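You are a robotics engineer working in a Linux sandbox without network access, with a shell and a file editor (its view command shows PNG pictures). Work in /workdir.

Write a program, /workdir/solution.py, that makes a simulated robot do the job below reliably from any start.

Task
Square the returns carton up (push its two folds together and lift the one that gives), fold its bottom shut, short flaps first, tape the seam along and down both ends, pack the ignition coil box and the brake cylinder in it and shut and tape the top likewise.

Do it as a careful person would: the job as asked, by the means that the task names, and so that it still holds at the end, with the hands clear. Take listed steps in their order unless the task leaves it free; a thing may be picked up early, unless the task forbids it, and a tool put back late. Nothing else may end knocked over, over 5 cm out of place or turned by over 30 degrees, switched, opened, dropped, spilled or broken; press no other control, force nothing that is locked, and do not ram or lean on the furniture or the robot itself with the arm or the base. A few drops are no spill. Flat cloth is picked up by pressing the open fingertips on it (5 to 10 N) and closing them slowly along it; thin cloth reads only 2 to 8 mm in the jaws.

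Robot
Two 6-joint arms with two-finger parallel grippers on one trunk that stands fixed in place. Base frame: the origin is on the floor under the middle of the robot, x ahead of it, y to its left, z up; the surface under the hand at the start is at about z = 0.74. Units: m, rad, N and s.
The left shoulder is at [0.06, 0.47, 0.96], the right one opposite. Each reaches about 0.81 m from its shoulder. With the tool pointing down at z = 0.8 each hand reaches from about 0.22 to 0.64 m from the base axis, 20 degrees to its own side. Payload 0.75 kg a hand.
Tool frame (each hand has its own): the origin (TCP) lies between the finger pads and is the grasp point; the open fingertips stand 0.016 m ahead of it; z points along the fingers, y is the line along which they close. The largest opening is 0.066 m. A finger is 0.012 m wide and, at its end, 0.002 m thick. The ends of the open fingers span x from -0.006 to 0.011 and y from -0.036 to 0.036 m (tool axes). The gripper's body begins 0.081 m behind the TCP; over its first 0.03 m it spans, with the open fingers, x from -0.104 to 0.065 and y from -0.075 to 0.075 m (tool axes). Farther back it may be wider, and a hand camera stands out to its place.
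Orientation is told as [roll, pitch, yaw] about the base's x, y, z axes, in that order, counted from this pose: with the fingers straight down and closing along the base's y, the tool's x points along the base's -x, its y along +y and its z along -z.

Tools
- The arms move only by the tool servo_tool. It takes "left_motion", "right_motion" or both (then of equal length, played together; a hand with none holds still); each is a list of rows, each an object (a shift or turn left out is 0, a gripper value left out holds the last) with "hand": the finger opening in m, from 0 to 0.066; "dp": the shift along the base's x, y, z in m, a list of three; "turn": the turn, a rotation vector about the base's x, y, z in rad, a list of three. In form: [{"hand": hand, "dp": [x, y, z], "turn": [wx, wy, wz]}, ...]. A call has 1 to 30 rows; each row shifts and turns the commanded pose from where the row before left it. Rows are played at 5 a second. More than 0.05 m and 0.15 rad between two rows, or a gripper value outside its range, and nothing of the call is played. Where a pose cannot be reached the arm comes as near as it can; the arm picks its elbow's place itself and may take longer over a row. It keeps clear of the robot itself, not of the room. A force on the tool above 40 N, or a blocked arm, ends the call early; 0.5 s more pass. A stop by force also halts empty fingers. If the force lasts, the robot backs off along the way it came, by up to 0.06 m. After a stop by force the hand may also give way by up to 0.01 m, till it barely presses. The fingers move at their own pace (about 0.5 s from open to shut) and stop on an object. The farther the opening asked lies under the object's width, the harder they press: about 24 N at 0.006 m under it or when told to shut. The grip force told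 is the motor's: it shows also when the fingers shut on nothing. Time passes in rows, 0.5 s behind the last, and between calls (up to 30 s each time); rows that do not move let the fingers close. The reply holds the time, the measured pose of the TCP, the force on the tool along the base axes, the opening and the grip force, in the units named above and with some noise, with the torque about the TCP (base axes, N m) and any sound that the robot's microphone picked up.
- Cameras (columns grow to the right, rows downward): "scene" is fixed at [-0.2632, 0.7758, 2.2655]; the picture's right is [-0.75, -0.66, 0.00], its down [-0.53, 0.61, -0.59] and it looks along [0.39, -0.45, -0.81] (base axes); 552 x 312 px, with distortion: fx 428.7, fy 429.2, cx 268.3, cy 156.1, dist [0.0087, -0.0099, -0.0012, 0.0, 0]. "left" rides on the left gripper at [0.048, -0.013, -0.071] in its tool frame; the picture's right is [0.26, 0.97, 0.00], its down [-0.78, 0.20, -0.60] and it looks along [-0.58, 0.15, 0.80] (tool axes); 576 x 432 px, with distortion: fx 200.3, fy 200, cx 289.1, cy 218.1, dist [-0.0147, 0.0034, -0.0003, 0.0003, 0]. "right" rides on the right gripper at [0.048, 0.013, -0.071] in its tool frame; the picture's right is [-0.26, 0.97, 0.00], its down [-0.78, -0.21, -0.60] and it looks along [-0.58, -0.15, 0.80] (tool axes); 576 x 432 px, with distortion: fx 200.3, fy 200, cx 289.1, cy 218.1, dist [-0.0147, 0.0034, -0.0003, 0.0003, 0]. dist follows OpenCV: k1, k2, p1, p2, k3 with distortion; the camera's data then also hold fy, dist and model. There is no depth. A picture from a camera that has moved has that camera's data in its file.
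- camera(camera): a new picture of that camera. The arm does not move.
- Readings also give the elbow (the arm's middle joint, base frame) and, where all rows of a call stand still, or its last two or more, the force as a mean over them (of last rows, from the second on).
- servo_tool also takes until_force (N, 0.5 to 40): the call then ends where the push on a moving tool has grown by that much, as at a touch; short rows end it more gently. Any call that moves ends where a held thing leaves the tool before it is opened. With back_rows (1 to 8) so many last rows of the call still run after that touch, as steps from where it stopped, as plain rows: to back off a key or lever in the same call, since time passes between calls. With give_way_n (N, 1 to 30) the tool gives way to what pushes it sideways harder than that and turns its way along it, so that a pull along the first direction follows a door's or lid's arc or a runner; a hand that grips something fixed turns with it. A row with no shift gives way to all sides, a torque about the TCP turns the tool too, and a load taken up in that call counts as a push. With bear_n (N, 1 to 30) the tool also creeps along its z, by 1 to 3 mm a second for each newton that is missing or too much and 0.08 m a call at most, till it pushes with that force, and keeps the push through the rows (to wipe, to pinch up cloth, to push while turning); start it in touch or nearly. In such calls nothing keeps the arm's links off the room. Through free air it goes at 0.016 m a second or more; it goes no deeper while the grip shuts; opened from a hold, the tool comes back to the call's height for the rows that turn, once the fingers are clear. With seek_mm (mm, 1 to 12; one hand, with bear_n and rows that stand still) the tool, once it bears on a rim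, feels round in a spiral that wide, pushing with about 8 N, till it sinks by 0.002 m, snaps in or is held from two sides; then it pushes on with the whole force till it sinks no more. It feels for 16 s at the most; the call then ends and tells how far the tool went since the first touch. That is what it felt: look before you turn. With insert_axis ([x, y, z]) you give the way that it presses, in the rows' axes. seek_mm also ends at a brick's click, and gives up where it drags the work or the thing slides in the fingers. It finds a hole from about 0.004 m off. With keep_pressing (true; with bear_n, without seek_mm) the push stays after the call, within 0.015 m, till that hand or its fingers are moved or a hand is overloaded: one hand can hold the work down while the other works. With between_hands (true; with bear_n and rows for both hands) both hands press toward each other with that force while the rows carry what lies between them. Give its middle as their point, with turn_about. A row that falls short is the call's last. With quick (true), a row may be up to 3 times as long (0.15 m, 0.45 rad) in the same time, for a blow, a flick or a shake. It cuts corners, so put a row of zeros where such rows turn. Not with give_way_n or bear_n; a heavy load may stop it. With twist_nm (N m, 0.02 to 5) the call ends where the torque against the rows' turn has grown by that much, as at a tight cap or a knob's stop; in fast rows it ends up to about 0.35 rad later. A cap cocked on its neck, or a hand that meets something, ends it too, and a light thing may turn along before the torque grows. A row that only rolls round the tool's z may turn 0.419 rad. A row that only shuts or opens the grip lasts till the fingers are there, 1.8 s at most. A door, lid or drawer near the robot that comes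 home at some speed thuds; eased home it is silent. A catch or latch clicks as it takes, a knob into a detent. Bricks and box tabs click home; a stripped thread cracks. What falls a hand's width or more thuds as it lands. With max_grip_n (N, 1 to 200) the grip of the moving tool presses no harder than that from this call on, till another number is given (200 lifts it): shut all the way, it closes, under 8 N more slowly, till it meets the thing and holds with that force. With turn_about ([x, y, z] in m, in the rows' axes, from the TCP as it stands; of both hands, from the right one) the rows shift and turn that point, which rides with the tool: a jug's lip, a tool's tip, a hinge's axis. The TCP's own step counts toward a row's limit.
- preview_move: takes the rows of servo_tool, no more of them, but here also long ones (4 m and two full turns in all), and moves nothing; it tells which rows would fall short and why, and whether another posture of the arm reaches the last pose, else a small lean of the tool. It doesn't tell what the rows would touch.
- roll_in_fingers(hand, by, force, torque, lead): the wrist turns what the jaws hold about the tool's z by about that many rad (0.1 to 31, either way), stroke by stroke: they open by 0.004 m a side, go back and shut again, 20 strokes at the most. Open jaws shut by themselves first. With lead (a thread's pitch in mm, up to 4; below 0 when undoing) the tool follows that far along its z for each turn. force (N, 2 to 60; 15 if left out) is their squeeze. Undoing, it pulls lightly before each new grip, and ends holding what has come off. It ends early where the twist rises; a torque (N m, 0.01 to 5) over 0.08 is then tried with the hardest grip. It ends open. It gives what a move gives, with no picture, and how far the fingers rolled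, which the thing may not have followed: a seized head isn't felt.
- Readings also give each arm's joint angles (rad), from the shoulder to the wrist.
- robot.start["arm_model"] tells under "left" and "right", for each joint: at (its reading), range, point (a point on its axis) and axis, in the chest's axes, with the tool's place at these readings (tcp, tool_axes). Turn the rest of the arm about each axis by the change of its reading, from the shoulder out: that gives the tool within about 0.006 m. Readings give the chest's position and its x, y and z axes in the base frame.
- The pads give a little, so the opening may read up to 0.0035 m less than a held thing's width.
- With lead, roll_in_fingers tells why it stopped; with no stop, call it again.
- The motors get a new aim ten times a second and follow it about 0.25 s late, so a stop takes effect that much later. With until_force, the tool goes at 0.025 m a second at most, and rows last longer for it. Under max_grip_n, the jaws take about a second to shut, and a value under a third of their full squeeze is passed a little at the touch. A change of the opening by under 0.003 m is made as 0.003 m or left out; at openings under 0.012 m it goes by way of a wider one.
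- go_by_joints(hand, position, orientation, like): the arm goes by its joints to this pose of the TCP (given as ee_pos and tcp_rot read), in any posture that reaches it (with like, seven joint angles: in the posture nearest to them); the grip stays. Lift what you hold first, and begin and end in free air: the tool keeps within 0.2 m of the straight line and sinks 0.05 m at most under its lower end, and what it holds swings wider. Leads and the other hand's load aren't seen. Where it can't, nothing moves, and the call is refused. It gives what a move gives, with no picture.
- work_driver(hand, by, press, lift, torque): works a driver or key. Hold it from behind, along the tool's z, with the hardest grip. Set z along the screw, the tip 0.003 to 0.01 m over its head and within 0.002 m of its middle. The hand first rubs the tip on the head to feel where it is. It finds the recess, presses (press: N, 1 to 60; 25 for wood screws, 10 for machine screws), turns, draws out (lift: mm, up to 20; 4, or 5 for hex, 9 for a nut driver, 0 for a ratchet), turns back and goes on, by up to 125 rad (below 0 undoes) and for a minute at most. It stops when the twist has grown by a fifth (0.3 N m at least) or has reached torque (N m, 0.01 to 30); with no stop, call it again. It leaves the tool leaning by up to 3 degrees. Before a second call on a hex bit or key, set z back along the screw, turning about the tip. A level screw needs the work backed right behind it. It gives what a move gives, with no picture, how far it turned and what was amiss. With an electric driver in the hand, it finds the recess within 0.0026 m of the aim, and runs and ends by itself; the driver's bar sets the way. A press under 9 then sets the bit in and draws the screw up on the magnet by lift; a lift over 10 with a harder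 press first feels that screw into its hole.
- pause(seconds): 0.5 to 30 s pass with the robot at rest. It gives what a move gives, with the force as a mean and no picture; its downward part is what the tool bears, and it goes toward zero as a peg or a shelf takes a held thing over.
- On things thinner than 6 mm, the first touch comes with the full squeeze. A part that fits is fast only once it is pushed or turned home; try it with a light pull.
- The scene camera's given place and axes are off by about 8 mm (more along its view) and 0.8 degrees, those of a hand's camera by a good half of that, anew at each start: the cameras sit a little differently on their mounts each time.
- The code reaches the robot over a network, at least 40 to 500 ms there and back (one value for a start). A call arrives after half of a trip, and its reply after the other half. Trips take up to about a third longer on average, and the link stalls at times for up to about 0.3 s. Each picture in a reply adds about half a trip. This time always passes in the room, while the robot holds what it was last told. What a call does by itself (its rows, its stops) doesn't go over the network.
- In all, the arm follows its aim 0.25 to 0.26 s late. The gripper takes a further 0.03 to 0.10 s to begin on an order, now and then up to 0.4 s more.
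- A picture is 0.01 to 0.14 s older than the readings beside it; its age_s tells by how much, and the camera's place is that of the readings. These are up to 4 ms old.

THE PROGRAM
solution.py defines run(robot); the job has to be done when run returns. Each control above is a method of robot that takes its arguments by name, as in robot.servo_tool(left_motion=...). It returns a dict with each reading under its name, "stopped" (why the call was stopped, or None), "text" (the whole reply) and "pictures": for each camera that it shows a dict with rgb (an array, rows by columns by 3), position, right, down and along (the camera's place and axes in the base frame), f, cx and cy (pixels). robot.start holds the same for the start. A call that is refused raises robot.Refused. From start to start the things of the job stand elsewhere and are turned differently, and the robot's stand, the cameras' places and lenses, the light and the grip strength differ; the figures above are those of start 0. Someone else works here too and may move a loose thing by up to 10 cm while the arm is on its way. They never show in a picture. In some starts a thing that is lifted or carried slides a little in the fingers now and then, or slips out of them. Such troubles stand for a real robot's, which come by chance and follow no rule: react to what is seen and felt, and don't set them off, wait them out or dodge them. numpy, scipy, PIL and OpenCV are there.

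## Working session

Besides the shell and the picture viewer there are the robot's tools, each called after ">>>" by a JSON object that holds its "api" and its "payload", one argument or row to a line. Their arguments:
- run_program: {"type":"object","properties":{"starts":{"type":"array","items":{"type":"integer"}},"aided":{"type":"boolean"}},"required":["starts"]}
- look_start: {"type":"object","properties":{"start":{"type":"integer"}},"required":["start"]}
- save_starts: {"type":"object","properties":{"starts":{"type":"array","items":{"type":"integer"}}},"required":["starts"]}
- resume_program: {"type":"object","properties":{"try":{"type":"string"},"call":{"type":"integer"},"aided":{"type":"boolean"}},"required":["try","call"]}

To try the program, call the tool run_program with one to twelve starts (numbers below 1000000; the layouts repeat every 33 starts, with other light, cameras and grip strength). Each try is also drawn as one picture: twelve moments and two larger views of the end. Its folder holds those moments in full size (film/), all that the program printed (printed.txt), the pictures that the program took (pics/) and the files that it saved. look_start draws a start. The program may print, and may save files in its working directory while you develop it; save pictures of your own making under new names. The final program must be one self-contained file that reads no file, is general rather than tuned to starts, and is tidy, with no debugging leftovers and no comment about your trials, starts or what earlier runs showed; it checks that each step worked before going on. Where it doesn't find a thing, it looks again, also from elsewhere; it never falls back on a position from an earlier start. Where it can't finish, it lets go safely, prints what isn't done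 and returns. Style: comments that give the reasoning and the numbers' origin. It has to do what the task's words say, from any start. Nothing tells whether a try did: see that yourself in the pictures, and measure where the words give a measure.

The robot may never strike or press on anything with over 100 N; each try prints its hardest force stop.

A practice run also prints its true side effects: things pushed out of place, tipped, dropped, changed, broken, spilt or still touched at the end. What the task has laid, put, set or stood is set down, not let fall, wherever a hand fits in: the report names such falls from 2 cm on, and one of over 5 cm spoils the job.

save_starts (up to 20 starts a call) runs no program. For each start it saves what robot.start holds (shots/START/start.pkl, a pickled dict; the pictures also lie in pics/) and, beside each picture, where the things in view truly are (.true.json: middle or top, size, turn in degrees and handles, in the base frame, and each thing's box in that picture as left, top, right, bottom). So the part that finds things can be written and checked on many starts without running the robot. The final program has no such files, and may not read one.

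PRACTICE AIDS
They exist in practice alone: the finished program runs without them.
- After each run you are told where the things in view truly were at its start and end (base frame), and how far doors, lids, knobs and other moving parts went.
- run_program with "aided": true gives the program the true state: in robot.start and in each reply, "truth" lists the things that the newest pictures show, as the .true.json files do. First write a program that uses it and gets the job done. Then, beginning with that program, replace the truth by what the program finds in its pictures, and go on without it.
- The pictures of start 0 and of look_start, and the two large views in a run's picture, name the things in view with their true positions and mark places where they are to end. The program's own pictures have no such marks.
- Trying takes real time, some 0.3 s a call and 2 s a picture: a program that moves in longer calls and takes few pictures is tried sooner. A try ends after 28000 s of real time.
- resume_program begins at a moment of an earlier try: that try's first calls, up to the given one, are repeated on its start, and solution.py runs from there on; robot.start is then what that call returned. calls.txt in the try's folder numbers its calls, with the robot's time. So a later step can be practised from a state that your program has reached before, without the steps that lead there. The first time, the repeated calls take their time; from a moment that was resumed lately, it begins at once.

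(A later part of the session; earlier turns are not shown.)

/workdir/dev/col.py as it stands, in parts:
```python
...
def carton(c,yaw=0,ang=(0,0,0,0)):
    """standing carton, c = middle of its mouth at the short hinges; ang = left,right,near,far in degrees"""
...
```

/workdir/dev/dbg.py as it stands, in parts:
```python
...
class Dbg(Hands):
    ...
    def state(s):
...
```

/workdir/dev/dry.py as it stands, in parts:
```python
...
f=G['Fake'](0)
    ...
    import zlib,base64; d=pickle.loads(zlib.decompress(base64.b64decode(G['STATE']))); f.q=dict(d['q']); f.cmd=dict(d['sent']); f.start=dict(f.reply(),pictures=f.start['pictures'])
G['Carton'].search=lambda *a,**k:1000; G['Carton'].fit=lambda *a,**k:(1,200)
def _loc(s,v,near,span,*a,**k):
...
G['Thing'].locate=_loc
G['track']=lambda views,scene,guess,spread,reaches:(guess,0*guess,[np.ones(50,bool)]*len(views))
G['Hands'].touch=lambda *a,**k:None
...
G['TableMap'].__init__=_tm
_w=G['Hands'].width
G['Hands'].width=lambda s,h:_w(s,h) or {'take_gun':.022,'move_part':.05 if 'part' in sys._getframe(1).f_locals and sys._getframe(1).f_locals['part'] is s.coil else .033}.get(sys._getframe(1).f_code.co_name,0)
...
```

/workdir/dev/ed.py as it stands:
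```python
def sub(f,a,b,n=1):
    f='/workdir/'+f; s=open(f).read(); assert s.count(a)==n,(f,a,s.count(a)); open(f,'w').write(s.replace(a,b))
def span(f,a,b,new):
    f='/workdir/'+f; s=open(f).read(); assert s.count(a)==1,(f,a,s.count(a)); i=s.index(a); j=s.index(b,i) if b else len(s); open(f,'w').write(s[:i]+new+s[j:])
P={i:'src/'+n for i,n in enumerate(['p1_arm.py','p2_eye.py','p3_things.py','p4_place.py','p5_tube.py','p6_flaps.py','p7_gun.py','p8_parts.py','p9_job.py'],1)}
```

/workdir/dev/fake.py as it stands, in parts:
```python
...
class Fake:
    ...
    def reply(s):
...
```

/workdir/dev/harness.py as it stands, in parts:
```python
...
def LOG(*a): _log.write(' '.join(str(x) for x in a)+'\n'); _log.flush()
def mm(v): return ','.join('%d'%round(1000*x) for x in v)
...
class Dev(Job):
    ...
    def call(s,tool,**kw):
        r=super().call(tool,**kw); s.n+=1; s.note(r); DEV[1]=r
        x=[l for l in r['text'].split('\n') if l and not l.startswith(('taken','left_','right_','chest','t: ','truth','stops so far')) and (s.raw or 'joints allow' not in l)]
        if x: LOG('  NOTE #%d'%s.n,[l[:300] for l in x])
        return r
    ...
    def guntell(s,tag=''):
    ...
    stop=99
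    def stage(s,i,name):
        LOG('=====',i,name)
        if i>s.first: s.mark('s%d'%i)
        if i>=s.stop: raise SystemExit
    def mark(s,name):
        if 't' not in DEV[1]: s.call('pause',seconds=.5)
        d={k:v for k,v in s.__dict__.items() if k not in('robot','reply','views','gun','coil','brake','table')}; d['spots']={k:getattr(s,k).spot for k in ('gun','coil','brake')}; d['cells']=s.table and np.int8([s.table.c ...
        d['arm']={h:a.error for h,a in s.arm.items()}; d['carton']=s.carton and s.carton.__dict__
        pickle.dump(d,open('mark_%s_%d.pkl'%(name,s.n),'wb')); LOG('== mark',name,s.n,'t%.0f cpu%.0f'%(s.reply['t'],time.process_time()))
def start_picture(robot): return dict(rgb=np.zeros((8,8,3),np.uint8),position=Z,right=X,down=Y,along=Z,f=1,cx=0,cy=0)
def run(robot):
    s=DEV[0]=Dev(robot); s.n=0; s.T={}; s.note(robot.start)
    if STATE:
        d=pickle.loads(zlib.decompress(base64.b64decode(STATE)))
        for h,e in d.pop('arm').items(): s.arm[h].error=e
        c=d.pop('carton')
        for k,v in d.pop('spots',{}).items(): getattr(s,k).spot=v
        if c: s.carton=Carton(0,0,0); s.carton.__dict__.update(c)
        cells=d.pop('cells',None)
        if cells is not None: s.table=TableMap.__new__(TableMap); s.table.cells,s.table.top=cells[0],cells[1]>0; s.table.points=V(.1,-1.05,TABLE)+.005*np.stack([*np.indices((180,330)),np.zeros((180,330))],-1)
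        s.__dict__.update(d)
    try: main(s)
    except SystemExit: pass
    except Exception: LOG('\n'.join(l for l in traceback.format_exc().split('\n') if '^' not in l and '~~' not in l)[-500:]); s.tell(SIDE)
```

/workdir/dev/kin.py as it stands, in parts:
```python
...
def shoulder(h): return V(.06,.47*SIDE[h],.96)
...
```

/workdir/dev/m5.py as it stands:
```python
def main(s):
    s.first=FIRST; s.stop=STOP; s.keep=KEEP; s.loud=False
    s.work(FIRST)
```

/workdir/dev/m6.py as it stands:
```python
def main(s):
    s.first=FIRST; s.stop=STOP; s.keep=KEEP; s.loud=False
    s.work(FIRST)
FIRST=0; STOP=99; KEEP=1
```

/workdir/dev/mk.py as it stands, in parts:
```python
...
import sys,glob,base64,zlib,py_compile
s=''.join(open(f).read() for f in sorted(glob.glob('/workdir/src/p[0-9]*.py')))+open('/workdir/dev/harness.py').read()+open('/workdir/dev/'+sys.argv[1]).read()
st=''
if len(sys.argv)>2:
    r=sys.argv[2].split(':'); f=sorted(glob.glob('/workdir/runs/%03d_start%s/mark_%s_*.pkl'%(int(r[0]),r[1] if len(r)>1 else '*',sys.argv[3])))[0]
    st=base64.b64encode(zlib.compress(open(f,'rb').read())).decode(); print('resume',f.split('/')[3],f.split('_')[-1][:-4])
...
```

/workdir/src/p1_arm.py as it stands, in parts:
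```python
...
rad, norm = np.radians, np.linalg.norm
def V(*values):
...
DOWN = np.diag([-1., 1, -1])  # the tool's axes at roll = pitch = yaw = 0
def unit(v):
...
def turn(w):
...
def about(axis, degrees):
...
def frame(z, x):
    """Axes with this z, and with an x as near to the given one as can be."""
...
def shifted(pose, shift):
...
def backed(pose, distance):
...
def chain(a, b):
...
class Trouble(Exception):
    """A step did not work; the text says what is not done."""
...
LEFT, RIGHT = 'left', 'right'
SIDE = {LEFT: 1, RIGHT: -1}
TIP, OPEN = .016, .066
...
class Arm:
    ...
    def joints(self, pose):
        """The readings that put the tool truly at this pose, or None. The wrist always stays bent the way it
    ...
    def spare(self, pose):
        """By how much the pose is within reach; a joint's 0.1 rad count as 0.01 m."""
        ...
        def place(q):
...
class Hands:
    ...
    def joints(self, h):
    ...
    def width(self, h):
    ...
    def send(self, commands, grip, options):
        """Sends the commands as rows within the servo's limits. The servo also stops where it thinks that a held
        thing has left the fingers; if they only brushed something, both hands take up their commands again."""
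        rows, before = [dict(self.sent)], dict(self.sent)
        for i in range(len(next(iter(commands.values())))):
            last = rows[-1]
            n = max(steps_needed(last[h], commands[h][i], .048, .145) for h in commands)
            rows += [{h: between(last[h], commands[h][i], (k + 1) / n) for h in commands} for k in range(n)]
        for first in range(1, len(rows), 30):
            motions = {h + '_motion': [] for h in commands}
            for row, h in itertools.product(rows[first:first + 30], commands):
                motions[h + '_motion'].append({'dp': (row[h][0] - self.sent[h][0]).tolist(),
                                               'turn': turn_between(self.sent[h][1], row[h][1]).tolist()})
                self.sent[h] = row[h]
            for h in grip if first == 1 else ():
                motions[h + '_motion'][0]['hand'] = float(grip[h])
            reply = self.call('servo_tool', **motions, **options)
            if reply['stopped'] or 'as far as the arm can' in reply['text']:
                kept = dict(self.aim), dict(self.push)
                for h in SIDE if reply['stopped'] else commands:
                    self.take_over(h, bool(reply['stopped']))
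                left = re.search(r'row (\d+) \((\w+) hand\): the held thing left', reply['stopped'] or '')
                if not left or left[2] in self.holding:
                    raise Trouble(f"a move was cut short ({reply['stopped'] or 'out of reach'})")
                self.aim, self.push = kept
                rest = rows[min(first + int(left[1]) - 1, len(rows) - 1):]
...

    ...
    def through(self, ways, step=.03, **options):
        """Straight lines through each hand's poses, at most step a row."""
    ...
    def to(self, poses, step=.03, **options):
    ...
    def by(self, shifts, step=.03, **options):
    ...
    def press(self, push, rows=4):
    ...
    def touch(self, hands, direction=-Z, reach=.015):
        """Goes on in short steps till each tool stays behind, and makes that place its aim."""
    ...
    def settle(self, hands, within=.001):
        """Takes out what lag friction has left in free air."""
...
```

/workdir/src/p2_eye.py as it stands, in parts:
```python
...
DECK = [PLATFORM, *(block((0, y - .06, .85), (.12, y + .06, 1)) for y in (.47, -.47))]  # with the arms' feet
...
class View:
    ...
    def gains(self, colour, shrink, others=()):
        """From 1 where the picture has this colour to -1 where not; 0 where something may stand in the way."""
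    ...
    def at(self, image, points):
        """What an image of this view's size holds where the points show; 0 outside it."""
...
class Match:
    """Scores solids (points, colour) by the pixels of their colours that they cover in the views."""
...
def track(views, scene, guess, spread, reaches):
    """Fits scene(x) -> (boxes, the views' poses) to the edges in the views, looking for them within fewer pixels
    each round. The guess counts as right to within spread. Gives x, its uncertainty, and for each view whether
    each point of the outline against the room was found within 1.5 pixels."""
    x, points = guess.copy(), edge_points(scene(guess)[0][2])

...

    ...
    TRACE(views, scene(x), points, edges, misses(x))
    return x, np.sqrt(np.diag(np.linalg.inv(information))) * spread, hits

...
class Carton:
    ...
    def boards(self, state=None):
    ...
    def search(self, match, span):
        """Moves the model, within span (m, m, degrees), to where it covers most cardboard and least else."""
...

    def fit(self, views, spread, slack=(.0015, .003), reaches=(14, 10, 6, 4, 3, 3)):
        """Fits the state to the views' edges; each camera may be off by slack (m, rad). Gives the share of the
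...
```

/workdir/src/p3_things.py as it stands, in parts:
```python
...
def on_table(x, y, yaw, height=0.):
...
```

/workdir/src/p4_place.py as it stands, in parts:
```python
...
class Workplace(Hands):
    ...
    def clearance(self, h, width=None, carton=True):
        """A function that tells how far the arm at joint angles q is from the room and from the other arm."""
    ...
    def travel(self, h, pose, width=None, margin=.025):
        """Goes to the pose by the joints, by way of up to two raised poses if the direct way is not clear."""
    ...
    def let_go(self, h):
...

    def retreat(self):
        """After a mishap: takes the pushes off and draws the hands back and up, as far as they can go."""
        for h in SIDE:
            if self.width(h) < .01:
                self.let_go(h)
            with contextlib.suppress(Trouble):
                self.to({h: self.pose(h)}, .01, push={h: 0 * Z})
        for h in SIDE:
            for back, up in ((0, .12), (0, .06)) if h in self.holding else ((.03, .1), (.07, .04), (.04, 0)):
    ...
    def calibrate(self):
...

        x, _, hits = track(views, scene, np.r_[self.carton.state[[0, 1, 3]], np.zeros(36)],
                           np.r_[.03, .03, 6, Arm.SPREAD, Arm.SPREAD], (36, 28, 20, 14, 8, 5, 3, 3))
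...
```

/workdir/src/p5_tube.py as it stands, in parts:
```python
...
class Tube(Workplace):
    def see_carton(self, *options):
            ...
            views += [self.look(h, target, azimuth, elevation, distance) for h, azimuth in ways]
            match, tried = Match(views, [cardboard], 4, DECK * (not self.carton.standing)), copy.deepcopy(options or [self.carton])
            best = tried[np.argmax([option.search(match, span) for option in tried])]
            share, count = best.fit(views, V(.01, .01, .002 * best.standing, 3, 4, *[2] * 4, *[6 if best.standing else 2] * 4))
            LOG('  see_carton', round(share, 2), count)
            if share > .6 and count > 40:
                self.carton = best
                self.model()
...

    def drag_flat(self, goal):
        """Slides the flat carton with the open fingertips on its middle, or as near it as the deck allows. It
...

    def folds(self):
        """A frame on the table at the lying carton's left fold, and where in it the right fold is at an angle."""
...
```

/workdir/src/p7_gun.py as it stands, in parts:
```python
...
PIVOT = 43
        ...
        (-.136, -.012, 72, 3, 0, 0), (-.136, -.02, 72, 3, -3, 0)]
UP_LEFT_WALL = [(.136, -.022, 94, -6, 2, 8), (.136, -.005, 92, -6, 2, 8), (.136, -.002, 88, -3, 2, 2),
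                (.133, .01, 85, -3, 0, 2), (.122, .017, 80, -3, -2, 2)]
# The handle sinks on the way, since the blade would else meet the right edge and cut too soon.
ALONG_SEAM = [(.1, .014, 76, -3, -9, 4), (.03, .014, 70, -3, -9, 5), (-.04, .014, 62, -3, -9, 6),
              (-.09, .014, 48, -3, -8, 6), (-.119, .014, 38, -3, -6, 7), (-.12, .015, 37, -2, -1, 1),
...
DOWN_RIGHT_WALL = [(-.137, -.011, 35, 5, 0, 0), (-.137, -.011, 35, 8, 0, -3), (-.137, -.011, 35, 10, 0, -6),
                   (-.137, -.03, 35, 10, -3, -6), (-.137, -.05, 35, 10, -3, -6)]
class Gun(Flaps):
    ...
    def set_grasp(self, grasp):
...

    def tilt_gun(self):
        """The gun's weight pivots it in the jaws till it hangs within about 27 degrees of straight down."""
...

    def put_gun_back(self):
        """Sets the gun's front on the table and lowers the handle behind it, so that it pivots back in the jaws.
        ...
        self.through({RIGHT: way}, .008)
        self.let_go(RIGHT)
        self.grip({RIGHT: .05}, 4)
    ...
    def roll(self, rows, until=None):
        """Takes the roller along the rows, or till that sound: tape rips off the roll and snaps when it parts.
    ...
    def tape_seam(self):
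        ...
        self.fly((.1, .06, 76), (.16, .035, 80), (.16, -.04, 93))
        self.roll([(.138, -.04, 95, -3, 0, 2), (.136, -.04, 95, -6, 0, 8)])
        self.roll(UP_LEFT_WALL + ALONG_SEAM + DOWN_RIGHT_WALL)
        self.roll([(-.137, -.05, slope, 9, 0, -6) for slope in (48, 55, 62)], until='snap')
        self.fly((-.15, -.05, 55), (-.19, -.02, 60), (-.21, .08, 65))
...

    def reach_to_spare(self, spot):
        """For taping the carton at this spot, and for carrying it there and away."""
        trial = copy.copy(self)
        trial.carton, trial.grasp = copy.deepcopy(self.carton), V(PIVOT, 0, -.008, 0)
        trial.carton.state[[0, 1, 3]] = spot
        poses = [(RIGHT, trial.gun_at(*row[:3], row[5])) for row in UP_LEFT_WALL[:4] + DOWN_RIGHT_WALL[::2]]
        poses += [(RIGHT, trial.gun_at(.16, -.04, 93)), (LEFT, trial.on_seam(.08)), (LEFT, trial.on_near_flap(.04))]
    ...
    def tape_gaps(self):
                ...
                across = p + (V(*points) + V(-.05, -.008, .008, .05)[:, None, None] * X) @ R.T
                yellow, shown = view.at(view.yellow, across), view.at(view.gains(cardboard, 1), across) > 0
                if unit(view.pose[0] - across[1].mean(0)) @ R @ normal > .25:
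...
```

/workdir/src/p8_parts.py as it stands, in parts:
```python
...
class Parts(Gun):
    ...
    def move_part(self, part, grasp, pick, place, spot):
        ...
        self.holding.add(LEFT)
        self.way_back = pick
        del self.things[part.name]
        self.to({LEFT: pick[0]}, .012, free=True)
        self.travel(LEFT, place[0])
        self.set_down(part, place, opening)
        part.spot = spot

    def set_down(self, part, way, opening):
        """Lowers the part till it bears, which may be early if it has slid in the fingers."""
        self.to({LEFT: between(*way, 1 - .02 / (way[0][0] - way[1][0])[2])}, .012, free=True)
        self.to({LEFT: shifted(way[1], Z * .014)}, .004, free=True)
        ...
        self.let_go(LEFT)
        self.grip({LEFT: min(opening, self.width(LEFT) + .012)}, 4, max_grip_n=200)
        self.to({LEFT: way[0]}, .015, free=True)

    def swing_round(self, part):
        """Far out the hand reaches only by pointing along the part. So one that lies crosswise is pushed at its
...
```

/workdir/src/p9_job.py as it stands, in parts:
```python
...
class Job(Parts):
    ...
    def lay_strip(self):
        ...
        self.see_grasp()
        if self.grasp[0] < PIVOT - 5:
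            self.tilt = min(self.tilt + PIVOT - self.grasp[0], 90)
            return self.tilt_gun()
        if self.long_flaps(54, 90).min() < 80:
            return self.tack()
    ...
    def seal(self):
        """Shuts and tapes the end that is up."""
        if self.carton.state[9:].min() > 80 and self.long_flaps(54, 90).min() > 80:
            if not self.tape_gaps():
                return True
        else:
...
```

```bash
cd /workdir/dev; python3 - <<'E'
from ed import *
span(P[5],"            match, tried = Match","            LOG('  see_carton'","""            match, tried = Match(views, [cardboard], 4, DECK * (not self.carton.standing)), copy.deepcopy(options or [self.carton])
            scores = [option.search(match, span) for option in tried]
            fits = [(*tried[i].fit(views), i) for i in np.argsort(scores)[-3:] if scores[i] >= max(scores) - 300]
            hits, misses, i = max(fits, key=lambda fit: fit[0] - fit[1])
            best = tried[i]
""")
sub(P[5],"LOG('  see_carton', round(share, 2), count)","LOG('  see_carton', round(hits / (hits + misses + 1e-6), 2), hits, [int(f[0] - f[1]) for f in fits])")
sub(P[5],"if share > .6 and count > 40:","if hits > max(40, 1.5 * misses):")
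span(P[2],"    def fit(self, views, spread",None,'''    def fit(self, views):
        """Fits the state to the views' edges; each camera may be off by 1.5 mm and 0.003 rad. Gives how many
        points of the outline were found and how many were not."""
        def scene(x):
            errors = x[13:].reshape(-1, 6)
            return self.boards(x[:13]), [(v.pose[0] + e[:3], turn(e[3:]) @ v.pose[1]) for v, e in zip(views, errors)]

        spread = V(.01, .01, .002, 3, 4, *[2] * 4, *[6 if self.standing else 2] * 4, *([.0015] * 3 + [.003] * 3) * len(views))
        x, hits = track(views, scene, np.r_[self.state, np.zeros(6 * len(views))], spread, (14, 10, 6, 4, 3, 3))
        self.state, hits = x[:13], np.concatenate(hits)
        return hits.sum(), (~hits).sum()
''')
sub(P[2],"Gives x, its uncertainty, and for each view whether\n    each point","Gives x, and for each view whether each point\n   ")
sub(P[2],"    return x, np.sqrt(np.diag(np.linalg.inv(information))) * spread, hits","    return x, hits")
sub(P[4],"x, _, hits = track(","x, hits = track(")
span(P[5],"    def drag_flat","    def folds",'''    def drag_way(self, h, y, goal):
        """The poses of open fingertips over the flat carton, this far from its middle, here and at the goal. They
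        keep as near its centre line as the deck and the reach allow; None where they do not."""
        gap = self.clearance(h, OPEN, carton=False)
        for ahead, lean in itertools.product((0, .04, -.04, .08, -.08), (0, 15)):
            way = []
            for spot in (self.carton.state[[0, 1, 3]], goal):
                point = chain(on_table(*spot), (V(ahead, y, .014), DOWN))[0]
                outward = unit((point - self.arm[h].shoulder) * V(1, 1, 0))
                way.append(backed((point, about(np.cross(outward, Z), lean) @ frame(-Z, -outward)), TIP))
            if all(self.arm[h].spare(pose) > .01 and gap(self.arm[h].joints(pose)) > .012
                   for pose in (*way, shifted(way[0], Z * .05))):
                return way

    def drag_flat(self, goal):
        """Slides the flat carton under the fingertips, which grip it better than the table does (0.55 times the
        load). Only two hands can turn it; where the left one does not reach, the right one brings it nearer."""
        ways = {h: self.drag_way(h, .16 * side, goal) for h, side in SIDE.items()}
        if None in ways.values():
            goal = np.r_[goal[:2], self.carton.state[3]]
            ways = {RIGHT: self.drag_way(RIGHT, 0, goal)}
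        if None in ways.values():
            raise Trouble('the flat carton cannot be reached')
        for h, (start, _) in ways.items():
            self.travel(h, shifted(start, Z * .05), OPEN)
        self.to({h: shifted(start, Z * .006) for h, (start, _) in ways.items()}, .008)
        self.touch(ways, reach=.02)
        self.press({h: 5 * unit(end[0] - start[0]) - 10 * Z for h, (start, end) in ways.items()})
        self.to({h: (V(*end[0][:2], self.aim[h][0][2]), end[1]) for h, (_, end) in ways.items()}, .01)
        self.press({h: -3 * Z for h in ways})
        self.by({h: Z * .05 for h in ways}, .015, free=True)
        self.carton.state[[0, 1, 3]] = goal

''')
sub(P[7],"view.at(view.gains(cardboard, 1), across) > 0","view.at(view.gains(cardboard, 1), across) != 0")
span(P[7],"    def put_gun_back","        self.let_go(RIGHT)",'''    def way_home(self):
        """Poses that lay the gun down: its front is drawn back over the table, 2 cm for each cm that the hand sinks,
        so that it cannot jam. Only once it lies flatter than 45 degrees does the hand rise upright."""
        shift = np.clip(.52 - norm(self.gun_place[:2] - self.arm[RIGHT].shoulder[:2]), -.14, .04)
        places = (shift + .1, .33, 55), (shift + .1, .275, 55), (shift - .06, .19, 55), (shift / 2 - .03, .115, 44), (.004, .037, 25)
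        return [chain(on_table(*self.gun_place), (V(x, 0, z), about(Y, -lean) @ DOWN)) for x, z, lean in places]

    def put_gun_back(self):
        self.hang_gun()
        self.through({RIGHT: self.way_home()[:2]}, .012, free=True)
        self.through({RIGHT: self.way_home()[2:]}, .008, push={RIGHT: 0 * Z})
        self.burden[RIGHT] = 0 * Z, 0 * Z
        self.settle([RIGHT], .003)
        self.guntell('down')
        self.by({RIGHT: -.008 * Z}, .004)
''')
sub(P[7],'''    def tilt_gun(self):''','''    def hang_gun(self):
        """Leans the hand back, which undoes the pivoting."""
        self.through({RIGHT: [(V(.42, -.6, 1.13), about(Y, -lean) @ DOWN) for lean in (self.grasp[0], -20)]}, .012)
        self.set_grasp(V(10, 0, 0, 0))

    def tilt_gun(self):''')
sub(P[7],"""        self.roll([(.138, -.04, 95, -3, 0, 2), (.136, -.04, 95, -6, 0, 8)])
        self.roll(UP_LEFT_WALL + ALONG_SEAM + DOWN_RIGHT_WALL)
""","""        self.roll([(.138, -.04, 95, -3, 0, 2)])
        for more in np.arange(4)[:, None] * HARDER:
            if self.roll(UP_LEFT_WALL[:1] + more, until='rip'):
                break
        else:
            raise Trouble('the tape does not stick')
        self.roll([*(UP_LEFT_WALL[1:] + more), *ALONG_SEAM, *DOWN_RIGHT_WALL])
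""")
span(P[7],"UP_LEFT_WALL = ","(.1, .014, 76","""UP_LEFT_WALL = [(.136, -.04, 95, -6, 0, 8), (.136, -.022, 94, -6, 2, 8), (.136, -.005, 92, -6, 2, 8)]
HARDER = V(0, 0, 0, -1.5, 0, 1)
# The handle sinks on the way, since the blade would else meet the right edge and cut too soon.
ALONG_SEAM = [(.136, -.002, 88, -3, 2, 2), (.133, .01, 85, -3, 0, 2), (.122, .017, 80, -3, -2, 2),
              """)
sub(P[7],"def reach_to_spare(self, spot):","def reach_to_spare(self, spot, grasp=V(PIVOT, 0, -.008, 0)):")
sub(P[7],"copy.deepcopy(self.carton), V(PIVOT, 0, -.008, 0)","copy.deepcopy(self.carton), grasp")
sub(P[7],"for row in UP_LEFT_WALL[:4] + DOWN_RIGHT_WALL[::2]]","for row in [*(UP_LEFT_WALL + HARDER), *ALONG_SEAM, *DOWN_RIGHT_WALL][::2]]")
sub(P[9],"""        if self.grasp[0] < PIVOT - 5:
            self.tilt = min(self.tilt + PIVOT - self.grasp[0], 90)
            return self.tilt_gun()
""","""        if self.reach_to_spare(self.carton.state[[0, 1, 3]], self.grasp) < 0:
            self.tilt = np.clip(self.tilt + PIVOT - self.grasp[0], 55, 90)
            self.hang_gun()
            return self.tilt_gun()
""")
sub(P[9],'''        """Shuts and tapes the end that is up."""
''','''        """Shuts and tapes the end that is up."""
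        if RIGHT in self.holding:
            self.persist(self.return_gun)
''')
sub(P[1],"if not left or left[2] in self.holding:","if not left or left[2] in self.holding and self.width(left[2]) < .012:")
sub(P[1],"if they only brushed something, both hands take up their commands again.","if they only brushed something or still hold it, both hands go on.")
sub(P[8],"        self.way_back = pick\n","        self.way_back = part, pick\n")
sub(P[8],"""        self.set_down(part, place, opening)
        part.spot = spot

    def set_down(self, part, way, opening):
        \"\"\"Lowers the part till it bears, which may be early if it has slid in the fingers.\"\"\"
""","""        self.set_down(part, place)
        part.spot = spot

    def set_down(self, part, way):
        \"\"\"Lowers the part till it bears, which may be early if it has slid in the fingers.\"\"\"
        self.travel(LEFT, way[0])
""")
sub(P[8],"        self.travel(LEFT, place[0])\n","")
sub(P[8],"min(opening, self.width(LEFT) + .012)","min(OPEN, self.width(LEFT) + .012)")
sub(P[8],"    def swing_round",'''    def retreat(self):
        """A part that is still in the hand goes back to where it was taken."""
        super().retreat()
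        if LEFT in self.holding:
            with contextlib.suppress(Trouble):
                self.set_down(*self.way_back)

    def swing_round''')
sub('dev/harness.py',"    stop=99\n","""    stop=99
    def persist(s,step,*a,**k):
        def w(*a):
            if s.n>s.n0: s.mark(step.__name__)
            return step(*a)
        w.__name__=step.__name__; return super().persist(w,*a,**k)
    def stage(s,i,name):
        LOG('=====',i,name); s.now=i
        if i>=s.stop: s.mark('end'); raise SystemExit
""")
span('dev/harness.py',"    def stage(s,i,name):\n        LOG('=====',i,name)\n        if i>s.first","    def mark","")
sub('dev/harness.py',"'brake','table')}","'brake','table','way_back')}")
sub('dev/harness.py',"LOG('== mark',name,s.n,'t%.0f cpu%.0f'%(s.reply['t'],time.process_time()))","LOG('-',name,'#%d'%s.n,'t%.0f'%s.reply['t'])")
sub('dev/harness.py',"    try: main(s)","    s.n0=s.n\n    try: main(s)")
sub('dev/harness.py',"if x: LOG('  NOTE #%d'%s.n,[l[:300] for l in x])","if x: LOG('  NOTE #%d'%s.n,[l.replace('; the commanded pose is now the measured one','').replace(' (the readings are from after the stop)','')[:200] for l in x],*(['w',mm([s.width(h) for h in SIDE])] if r.get('stopped') else []))")
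sub('dev/mk.py',"mark_%s_*.pkl'%(int(r[0]),r[1] if len(r)>1 else '*',sys.argv[3])))[0]","mark_%s.pkl'%(int(r[0]),r[1] if len(r)>1 else '*',('*_%s' if sys.argv[3].isdigit() else '%s_*')%sys.argv[3])))[0]")
sub('dev/dry.py',"G['Carton'].fit=lambda *a,**k:(1,200)","G['Carton'].fit=lambda *a,**k:(200,0)")
sub('dev/dry.py',"(guess,0*guess,[np","(guess,[np")
sub('dev/dry.py',"_w=G['Hands'].width","_r=G['Gun'].roll; G['Gun'].roll=lambda s,rows,until=None:_r(s,rows,until) or until=='rip'\n_w=G['Hands'].width")
E
cat > go.sh <<'E'
#!/bin/bash
# go.sh first stop [run:start mark|call] : builds the whole job from stage 'first' (resumed from that run's mark) to stage 'stop'
cd /workdir/dev; (cat m5.py; echo "FIRST=$1; STOP=$2; KEEP=${KEEP:-1}") > m6.py
python3 mk.py m6.py $3 $4
E
./go.sh 0 99; python3 dry.py 400 | grep -E 'TROUBLE|Error|calls|Stopped|File'; cat plan.py | head -30
```

```text
!! TROUBLE return_gun the right hand cannot reach [ 0.42 -0.6   1.13]
!! TROUBLE return_gun the right hand cannot reach [ 0.42 -0.6   1.13]
 722 calls
"""offline check of the part planner on the 33 layouts"""
from fake import *
import builtins
def LOG(*a): pass
def table(left,near=.17):
    t=TableMap.__new__(TableMap); t.points=V(.1,-1.05,TABLE)+.005*np.stack([*np.indices((180,330)),np.zeros((180,330))],-1); t.top=(t.points[...,1]<left-.015)&(t.points[...,0]>near); return t
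def setup(n):
    T=truth(n); s=Job(Fake(n)); s.touch=lambda *a,**k:None; s.still_there=lambda *a,**k:None; s.model=lambda *a:None
    for t in (s.coil,s.brake): t.spot=V(*T[t.name]['centre'][:2],T[t.name]['yaw']); s.things[t.name]=t.box()
    L=T.get('carton leaflet',dict(centre=(.7,-.2),yaw=-90)); yaw=L['yaw']+90; s.things['leaflet']=leaflet_box((*(V(*L['centre'][:2])-.097*heading(yaw,0)[:2]),yaw))
    s.gun.spot=V(.45,-.62,10); s.things[s.gun.name]=s.gun.box()
    c=T.get('returns carton',dict(centre=(.36,-.1),yaw=-90)); yaw=c['yaw']+90; s.carton=Carton(*(V(*c['centre'][:2])-.085*heading(yaw+90,0)[:2]),yaw)
    s.table=table(json.load(open('edges.json'))[str(n)],.28 if n in(11,14,23) else .17)
    return s
if __name__=='__main__':
  for n in (list(map(int,sys.argv[1:])) or range(33)):
    try: s=setup(n)
    except KeyError as e: print(n,'no truth',e); continue
    t0=time.time(); o='%2d flat %s'%(n,s.flat_spot()); s.see_thing=lambda *a,**k:None
    def mv(part,grasp,pick,place,spot):
        global o; o+=' %s->(%.2f %.2f %d) z%s'%(part.name[0],*spot,np.round(grasp[1][:2,2],1)); part.spot=spot; s.things[part.name]=part.box()
    def sw(part):
        global o; o+=' SWING'+part.name[0]; Parts.swing_round(s,part); d=part.spot[:2]-V(.06,.47); a=np.degrees(math.atan2(d[1],d[0])); rel=(part.spot[2]-a+90)%180-90; part.spot=V(*(part.spot[:2]+.015*unit(d)),a+np.sign(rel)*max(15,abs(rel)-50)); s.things[part.name]=part.box()
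    s.move_part=mv; s.swing_round=sw; s.park(*SIDE)
    try:
        for p in (s.coil,s.brake):
            for i in range(3):
                if s.clear_table(p): break
        s.carton=Carton(*s.middle_spot(),True,90,90,0).but(long=-27); s.see_carton=lambda *a:s.carton; s.see_packed=lambda p:s.in_carton(p.spot); o+=' ||'
        for p,y in ((s.brake,-.043),(s.coil,.014)):
```

```bash
cd /workdir; wc -l src/*.py; cat src/p1_arm.py
```

```text
  353 src/p1_arm.py
  280 src/p2_eye.py
  157 src/p3_things.py
  251 src/p4_place.py
  188 src/p5_tube.py
   82 src/p6_flaps.py
  214 src/p7_gun.py
  145 src/p8_parts.py
  163 src/p9_job.py
 1833 total
import contextlib
import copy
import functools
import itertools
import math
import re

import cv2
import numpy as np
from scipy.ndimage import map_coordinates
from scipy.optimize import minimize
from scipy.spatial.transform import Rotation

# ---------------------------------------------------------------------------------------------- geometry

rad, norm = np.radians, np.linalg.norm


def V(*values):
    return np.array(values, float)


X, Y, Z = np.eye(3)
DOWN = np.diag([-1., 1, -1])  # the tool's axes at roll = pitch = yaw = 0


def unit(v):
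    return v / norm(v)


def turn(w):
    return cv2.Rodrigues(np.array(w, float))[0]


def turn_between(A, B):
    return Rotation.from_matrix(B @ A.T).as_rotvec()


def about(axis, degrees):
    return turn(axis * rad(degrees))


def heading(azimuth, elevation):
    """The unit vector with these angles in degrees: azimuth from x toward y, elevation upward."""
    a, e = rad(azimuth), rad(elevation)
    return V(math.cos(a) * math.cos(e), math.sin(a) * math.cos(e), math.sin(e))


def frame(z, x):
    """Axes with this z, and with an x as near to the given one as can be."""
    z = unit(z)
    x = unit(x - z * (x @ z))
    return np.column_stack([x, np.cross(z, x), z])


def between(a, b, share):
    """A pose is a pair (place, axes)."""
    return a[0] + (b[0] - a[0]) * share, turn(turn_between(a[1], b[1]) * share) @ a[1]


def shifted(pose, shift):
    return pose[0] + shift, pose[1]


def backed(pose, distance):
    return shifted(pose, -distance * pose[1][:, 2])


def chain(a, b):
    return a[0] + a[1] @ b[0], a[1] @ b[1]


def inverse(pose):
    return -pose[1].T @ pose[0], pose[1].T


def steps_needed(a, b, shift, angle):
    return int(max(norm(b[0] - a[0]) / shift, norm(turn_between(a[1], b[1])) / angle)) + 1


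def stack(rows):
    return tuple(np.array(column) for column in zip(*rows))


def block(low, high):
    return (V(*low) + high) / 2, np.eye(3), (V(*high) - low) / 2


def corners(box):
    return box[0] + (V(*itertools.product((-1, 1), repeat=3)) * box[2]) @ box[1].T


def box_distance(points, boxes):
    """From each point to each box. Boxes are (middles, axes, half sizes)."""
    middle, axes, half = boxes
    out = abs(np.einsum('nbi,bij->nbj', points[:, None] - middle, axes)) - half
    return norm(np.maximum(out, 0), axis=2) + np.minimum(out.max(2), 0)


class Trouble(Exception):
    """A step did not work; the text says what is not done."""


# ---------------------------------------------------------------------------------------------- one arm

LEFT, RIGHT = 'left', 'right'
SIDE = {LEFT: 1, RIGHT: -1}
TIP, OPEN = .016, .066
# Link lengths and joint ranges as in robot.start['arm_model']. The third of the seven readings never moves.
UPPER, UPPER_BEND, FORE, HAND = math.hypot(.3, .05955), math.atan2(.05955, .3), .3, .1999
Q_MIN, Q_MAX = V(-3.054, -1.815, .035, -3.054, -1.832, -3.054), V(3.054, 1.221, 3.106, 3.054, 2.199, 3.054)


class Arm:
    """Kinematics. 'Told' poses are what the motors say; true ones include the errors found by calibrate()."""

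    # How large the errors may be: joint zeros, shoulder shift and tilt, camera shift and turn on its mount.
    SPREAD = V(.012, .012, .012, .04, .02, .05, *[.004] * 3, *[.005] * 3, *[.005] * 3, *[.007] * 3)

    STIFFNESS = V(140, 280, 280, 110, 130, 50)  # N m a rad, from the forces read at known lags

    def __init__(self, hand):
        self.side = SIDE[hand]
        self.shoulder = V(.06, .47 * self.side, .96)
        self.error = np.zeros(18)

    def links(self, q):
        """The told TCP, tool axes, elbow and wrist."""
        m = -self.side
        base = turn(Z * m * q[0])
        elbow = self.shoulder + base @ V(math.sin(q[1] + UPPER_BEND), 0, math.cos(q[1] + UPPER_BEND)) * UPPER
        fore = base @ turn(Y * (q[1] + q[2]))
        wrist = elbow + fore[:, 2] * FORE
        R = fore @ turn(Z * m * q[3]) @ turn(Y * q[4]) @ turn(Z * m * q[5])
        return wrist + R[:, 2] * HAND, R, elbow, wrist

    def told(self, q):
        return self.links(q)[:2]

    def true(self, q, error=None):
        e = self.error if error is None else error
        p, R = self.told(q + e[:6])
        tilt = turn(e[9:12])
        return self.shoulder + e[6:9] + tilt @ (p - self.shoulder), tilt @ R

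    def camera(self, q, mount, error=None):
        e = self.error if error is None else error
        p, R = self.true(q, e)
        return p + R @ (mount[0] + e[12:15]), R @ turn(e[15:18]) @ mount[1]

    def joints(self, pose):
        """The readings that put the tool truly at this pose, or None. The wrist always stays bent the way it
        starts, as the servo cannot pass through a straight wrist."""
        m, back = -self.side, turn(-self.error[9:12])
        R = back @ pose[1]
        w = back @ (pose[0] - self.shoulder - self.error[6:9]) - R[:, 2] * HAND
        d = norm(w)
        if not .1 < d < UPPER + FORE - .002:
            return None
        swing, slope = math.atan2(w[1], w[0]), math.atan2(math.hypot(w[0], w[1]), w[2])
        upper = slope - math.acos((UPPER ** 2 + d ** 2 - FORE ** 2) / (2 * UPPER * d))
        fore = slope + math.acos((FORE ** 2 + d ** 2 - UPPER ** 2) / (2 * FORE * d))
        W = (turn(Z * swing) @ turn(Y * fore)).T @ R
        q = V(m * swing, upper - UPPER_BEND, fore - upper + UPPER_BEND, m * math.atan2(W[1, 2], W[0, 2]),
              math.acos(np.clip(W[2, 2], -1, 1)), m * math.atan2(W[2, 1], -W[2, 0])) - self.error[:6]
        return q if (q > Q_MIN + .02).all() and (q < Q_MAX - .02).all() and q[2] > .4 and q[4] > .08 else None

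    def spare(self, pose):
        """By how much the pose is within reach; a joint's 0.1 rad count as 0.01 m."""
        q = self.joints(pose)
        if q is None:
            return -1
        return min(UPPER + FORE - norm(self.links(q + self.error[:6])[3] - self.shoulder), *np.r_[q - Q_MIN, Q_MAX - q, q[4]] / 10)

    def give(self, q):
        """How far each joint sags below its command and how far friction lets it trail (rad). Both grow with
        the weight's lever; the factors are a fit of readings against commands in free air."""
        p, _, elbow, wrist = self.links(q)
        outward = heading(np.degrees(-self.side * q[0]), 0)
        e, w, t = ((point - self.shoulder) @ outward for point in (elbow, wrist, p))
        lever = .8 * e + 1.2 * w + .4 * t
        sag = V(0, .0223 * lever, .0168 * (w - e + .4 * (t - e)), 0, .0075 * (t - w), 0)
        return sag, V(.0028, .003 + .0127 * abs(lever), .0071, .0023, .0033, 0)

    def yielding(self, q, force, point):
        """How far the joints' springs bend when the tool pushes with this force at this point of its own."""
        def place(q):
            p, R = self.told(q)
            return p + R @ point
        return (np.array([place(q + 1e-4 * d) for d in np.eye(6)]) - place(q)) @ force / 1e-4 / self.STIFFNESS

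    def balls(self, q, width):
        """Balls (middles, radii) that fill the gripper and the forearm."""
        p, R = self.true(q)
        _, _, elbow, wrist = self.links(q + self.error[:6])
        rows = [(0, s * (width / 2 + y), z, r) for s in (1, -1)
                for y, z, r in ((0, .010, .006), (.003, -.004, .011), (.007, -.024, .018), (.01, -.055, .027))]
        rows += [(0, y, -.096, .022) for y in (-.056, -.02, .02, .056)] + [(0, 0, z, .04) for z in (-.13, -.17, -.21)]
        rows += [(-.045, 0, -.122, .034), (-.075, 0, -.122, .034), (.048, -.013 * self.side, -.09, .022)]
        rows = np.array(rows)
        fore = np.linspace(wrist, elbow, 7)[1:]
        return np.vstack([p + rows[:, :3] @ R.T, fore]), np.r_[rows[:, 3], [.045] * 6]


# ---------------------------------------------------------------------------------------------- both arms

class Hands:
    """Moves the tools along true poses. The servo takes steps from its last command, so that command is kept
    here (sent), beside the pose that is wanted (aim). The joints are springs: the lag of the tool behind its
    aim tells how hard it presses, about 1.2 N a mm downward and 0.6 N a mm sideways."""

    def __init__(self, robot):
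        self.robot, self.reply = robot, robot.start
        self.arm = {h: Arm(h) for h in SIDE}
        self.q, self.lead, self.sent, self.aim, self.push, self.heard = {}, {}, {}, {}, {}, ''
        self.holding = set()  # the hands that are meant to have something between their fingers
        self.nose = {h: Z * TIP for h in SIDE}  # the point that pushes, in the tool's axes
        self.burden = {h: (0 * Z, 0 * Z) for h in SIDE}  # the force that bears a held thing, and its middle
        for h in SIDE:
            self.take_over(h)

    def joints(self, h):
        return np.delete(self.reply[h + '_joint angles'], 2)

    def pose(self, h):
        return self.arm[h].true(self.joints(h))

    def width(self, h):
        return self.reply[h + '_width']

    def lag(self, h):
        return self.pose(h)[0] - self.aim[h][0]

    def take_over(self, h, stopped=False):
        """Goes on from where the arm is. A stop sets the command there too; else it lies above by the sag."""
        arm, q = self.arm[h], self.joints(h)
        self.q[h], self.aim[h], self.lead[h], self.push[h] = q, self.pose(h), np.zeros(6), np.zeros(3)
        self.sent[h] = arm.told(q if stopped else q - arm.give(q)[0])

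    def call(self, tool, **arguments):
        reply = getattr(self.robot, tool)(**arguments)
        if tool != 'camera':  # a picture comes without readings
            self.reply, self.heard = reply, self.heard + reply['text']
        return reply

    def commands(self, h, path, push):
        """For each pose the command that gets the tool there against sag and friction, while its push goes
        evenly over into the given one."""
        arm, q, lead, out = self.arm[h], self.q[h], self.lead[h], []
        for pose, force in zip(path, np.linspace(self.push[h], push, len(path) + 1)[1:]):
            new = arm.joints(pose)
            if new is None or abs(new - q).max() > 1.2:
                raise Trouble(f'the {h} hand cannot reach {np.round(pose[0], 2)}')
            sag, friction = arm.give(new)
            q, lead = new, np.clip(lead + 6 * (new - q), -friction, friction)
            bend = sum(arm.yielding(q, *load) for load in ((force, self.nose[h]), self.burden[h]) if load[0].any())
            out.append((arm.told(q + lead - sag + bend), q, lead, pose, force))
        return out

    def send(self, commands, grip, options):
        """Sends the commands as rows within the servo's limits. The servo also stops where it thinks that a held
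        thing has left the fingers; if they only brushed something or still hold it, both hands go on."""
        rows, before = [dict(self.sent)], dict(self.sent)
        for i in range(len(next(iter(commands.values())))):
            last = rows[-1]
            n = max(steps_needed(last[h], commands[h][i], .048, .145) for h in commands)
            rows += [{h: between(last[h], commands[h][i], (k + 1) / n) for h in commands} for k in range(n)]
        for first in range(1, len(rows), 30):
            motions = {h + '_motion': [] for h in commands}
            for row, h in itertools.product(rows[first:first + 30], commands):
                motions[h + '_motion'].append({'dp': (row[h][0] - self.sent[h][0]).tolist(),
                                               'turn': turn_between(self.sent[h][1], row[h][1]).tolist()})
                self.sent[h] = row[h]
            for h in grip if first == 1 else ():
                motions[h + '_motion'][0]['hand'] = float(grip[h])
            reply = self.call('servo_tool', **motions, **options)
            if reply['stopped'] or 'as far as the arm can' in reply['text']:
                kept = dict(self.aim), dict(self.push)
                for h in SIDE if reply['stopped'] else commands:
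                    self.take_over(h, bool(reply['stopped']))
                left = re.search(r'row (\d+) \((\w+) hand\): the held thing left', reply['stopped'] or '')
                if not left or left[2] in self.holding and self.width(left[2]) < .012:
                    raise Trouble(f"a move was cut short ({reply['stopped'] or 'out of reach'})")
                self.aim, self.push = kept
                rest = rows[min(first + int(left[1]) - 1, len(rows) - 1):]
                return self.send({h: [row.get(h, before[h]) for row in rest] for h in SIDE}, {}, options)

    def play(self, paths, grip=None, push=None, free=False, **options):
        """Plays the hands' paths in step. free says that they end touching nothing, so that what lag is left
        can be taken out of the next command."""
        count = max(map(len, paths.values()))
        push = {h: np.zeros(3) if free else self.push[h] for h in paths} | (push or {})
        plans = {h: self.commands(h, path + path[-1:] * (count - len(path)), push[h]) for h, path in paths.items()}
        self.send({h: [entry[0] for entry in plan] for h, plan in plans.items()}, grip or {}, options)
        for h, plan in plans.items():
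            _, self.q[h], self.lead[h], self.aim[h], self.push[h] = plan[-1]
        for h in paths if free else ():
            off = turn_between(self.aim[h][1], self.pose(h)[1])
            self.sent[h] = self.sent[h][0] + .7 * self.lag(h), turn(.7 * off) @ self.sent[h][1]

    def through(self, ways, step=.03, **options):
        """Straight lines through each hand's poses, at most step a row."""
        paths = {h: [self.aim[h]] for h in ways}
        for i in range(max(map(len, ways.values()))):
            ends = {h: (paths[h][-1], way[min(i, len(way) - 1)]) for h, way in ways.items()}
            n = max(steps_needed(a, b, step, min(.12, 8 * step)) for a, b in ends.values())
            for h, (a, b) in ends.items():
                paths[h] += [between(a, b, (k + 1) / n) for k in range(n)]
        self.play({h: path[1:] for h, path in paths.items()}, **options)

    def to(self, poses, step=.03, **options):
        self.through({h: [pose] for h, pose in poses.items()}, step, **options)

    def by(self, shifts, step=.03, **options):
        self.to({h: shifted(self.aim[h], shift) for h, shift in shifts.items()}, step, **options)

    def hold(self, hands, rows=2, **options):
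        self.play({h: [self.aim[h]] * rows for h in hands}, **options)

    def grip(self, widths, rows=3, **options):
        self.hold(widths, rows, grip=widths, **options)

    def press(self, push, rows=4):
        self.hold(push, rows, push=push)

    def touch(self, hands, direction=-Z, reach=.015):
        """Goes on in short steps till each tool stays behind, and makes that place its aim."""
        free = {h: self.lag(h) @ direction for h in hands}
        for _ in range(round(reach / .0025)):
            self.by({h: .0025 * direction for h in free})
            for h in [h for h in free if self.lag(h) @ direction < free[h] - .003]:
                self.aim[h] = shifted(self.aim[h], direction * (self.lag(h) @ direction))
                self.q[h] = self.arm[h].joints(self.aim[h])
                del free[h]
            if not free:
                return
        raise Trouble('a hand met nothing where it should have touched')

    def settle(self, hands, within=.001):
        """Takes out what lag friction has left in free air."""
        for _ in range(4):
            if max(norm(self.lag(h)) for h in hands) > within:
                self.hold(hands, 1, free=True)

    def sweep(self, h, start, end):
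        """Joint angles evenly from start to end, close enough for one row each."""
        n = 1 + int(abs(end - start).max() / .13)
        while True:
            qs = np.linspace(start, end, n + 1)
            poses = [self.arm[h].told(q) for q in qs]
            if all(steps_needed(a, b, .04, .135) == 1 for a, b in zip(poses, poses[1:])):
                return list(qs[1:])
            n += 1 + n // 5
```

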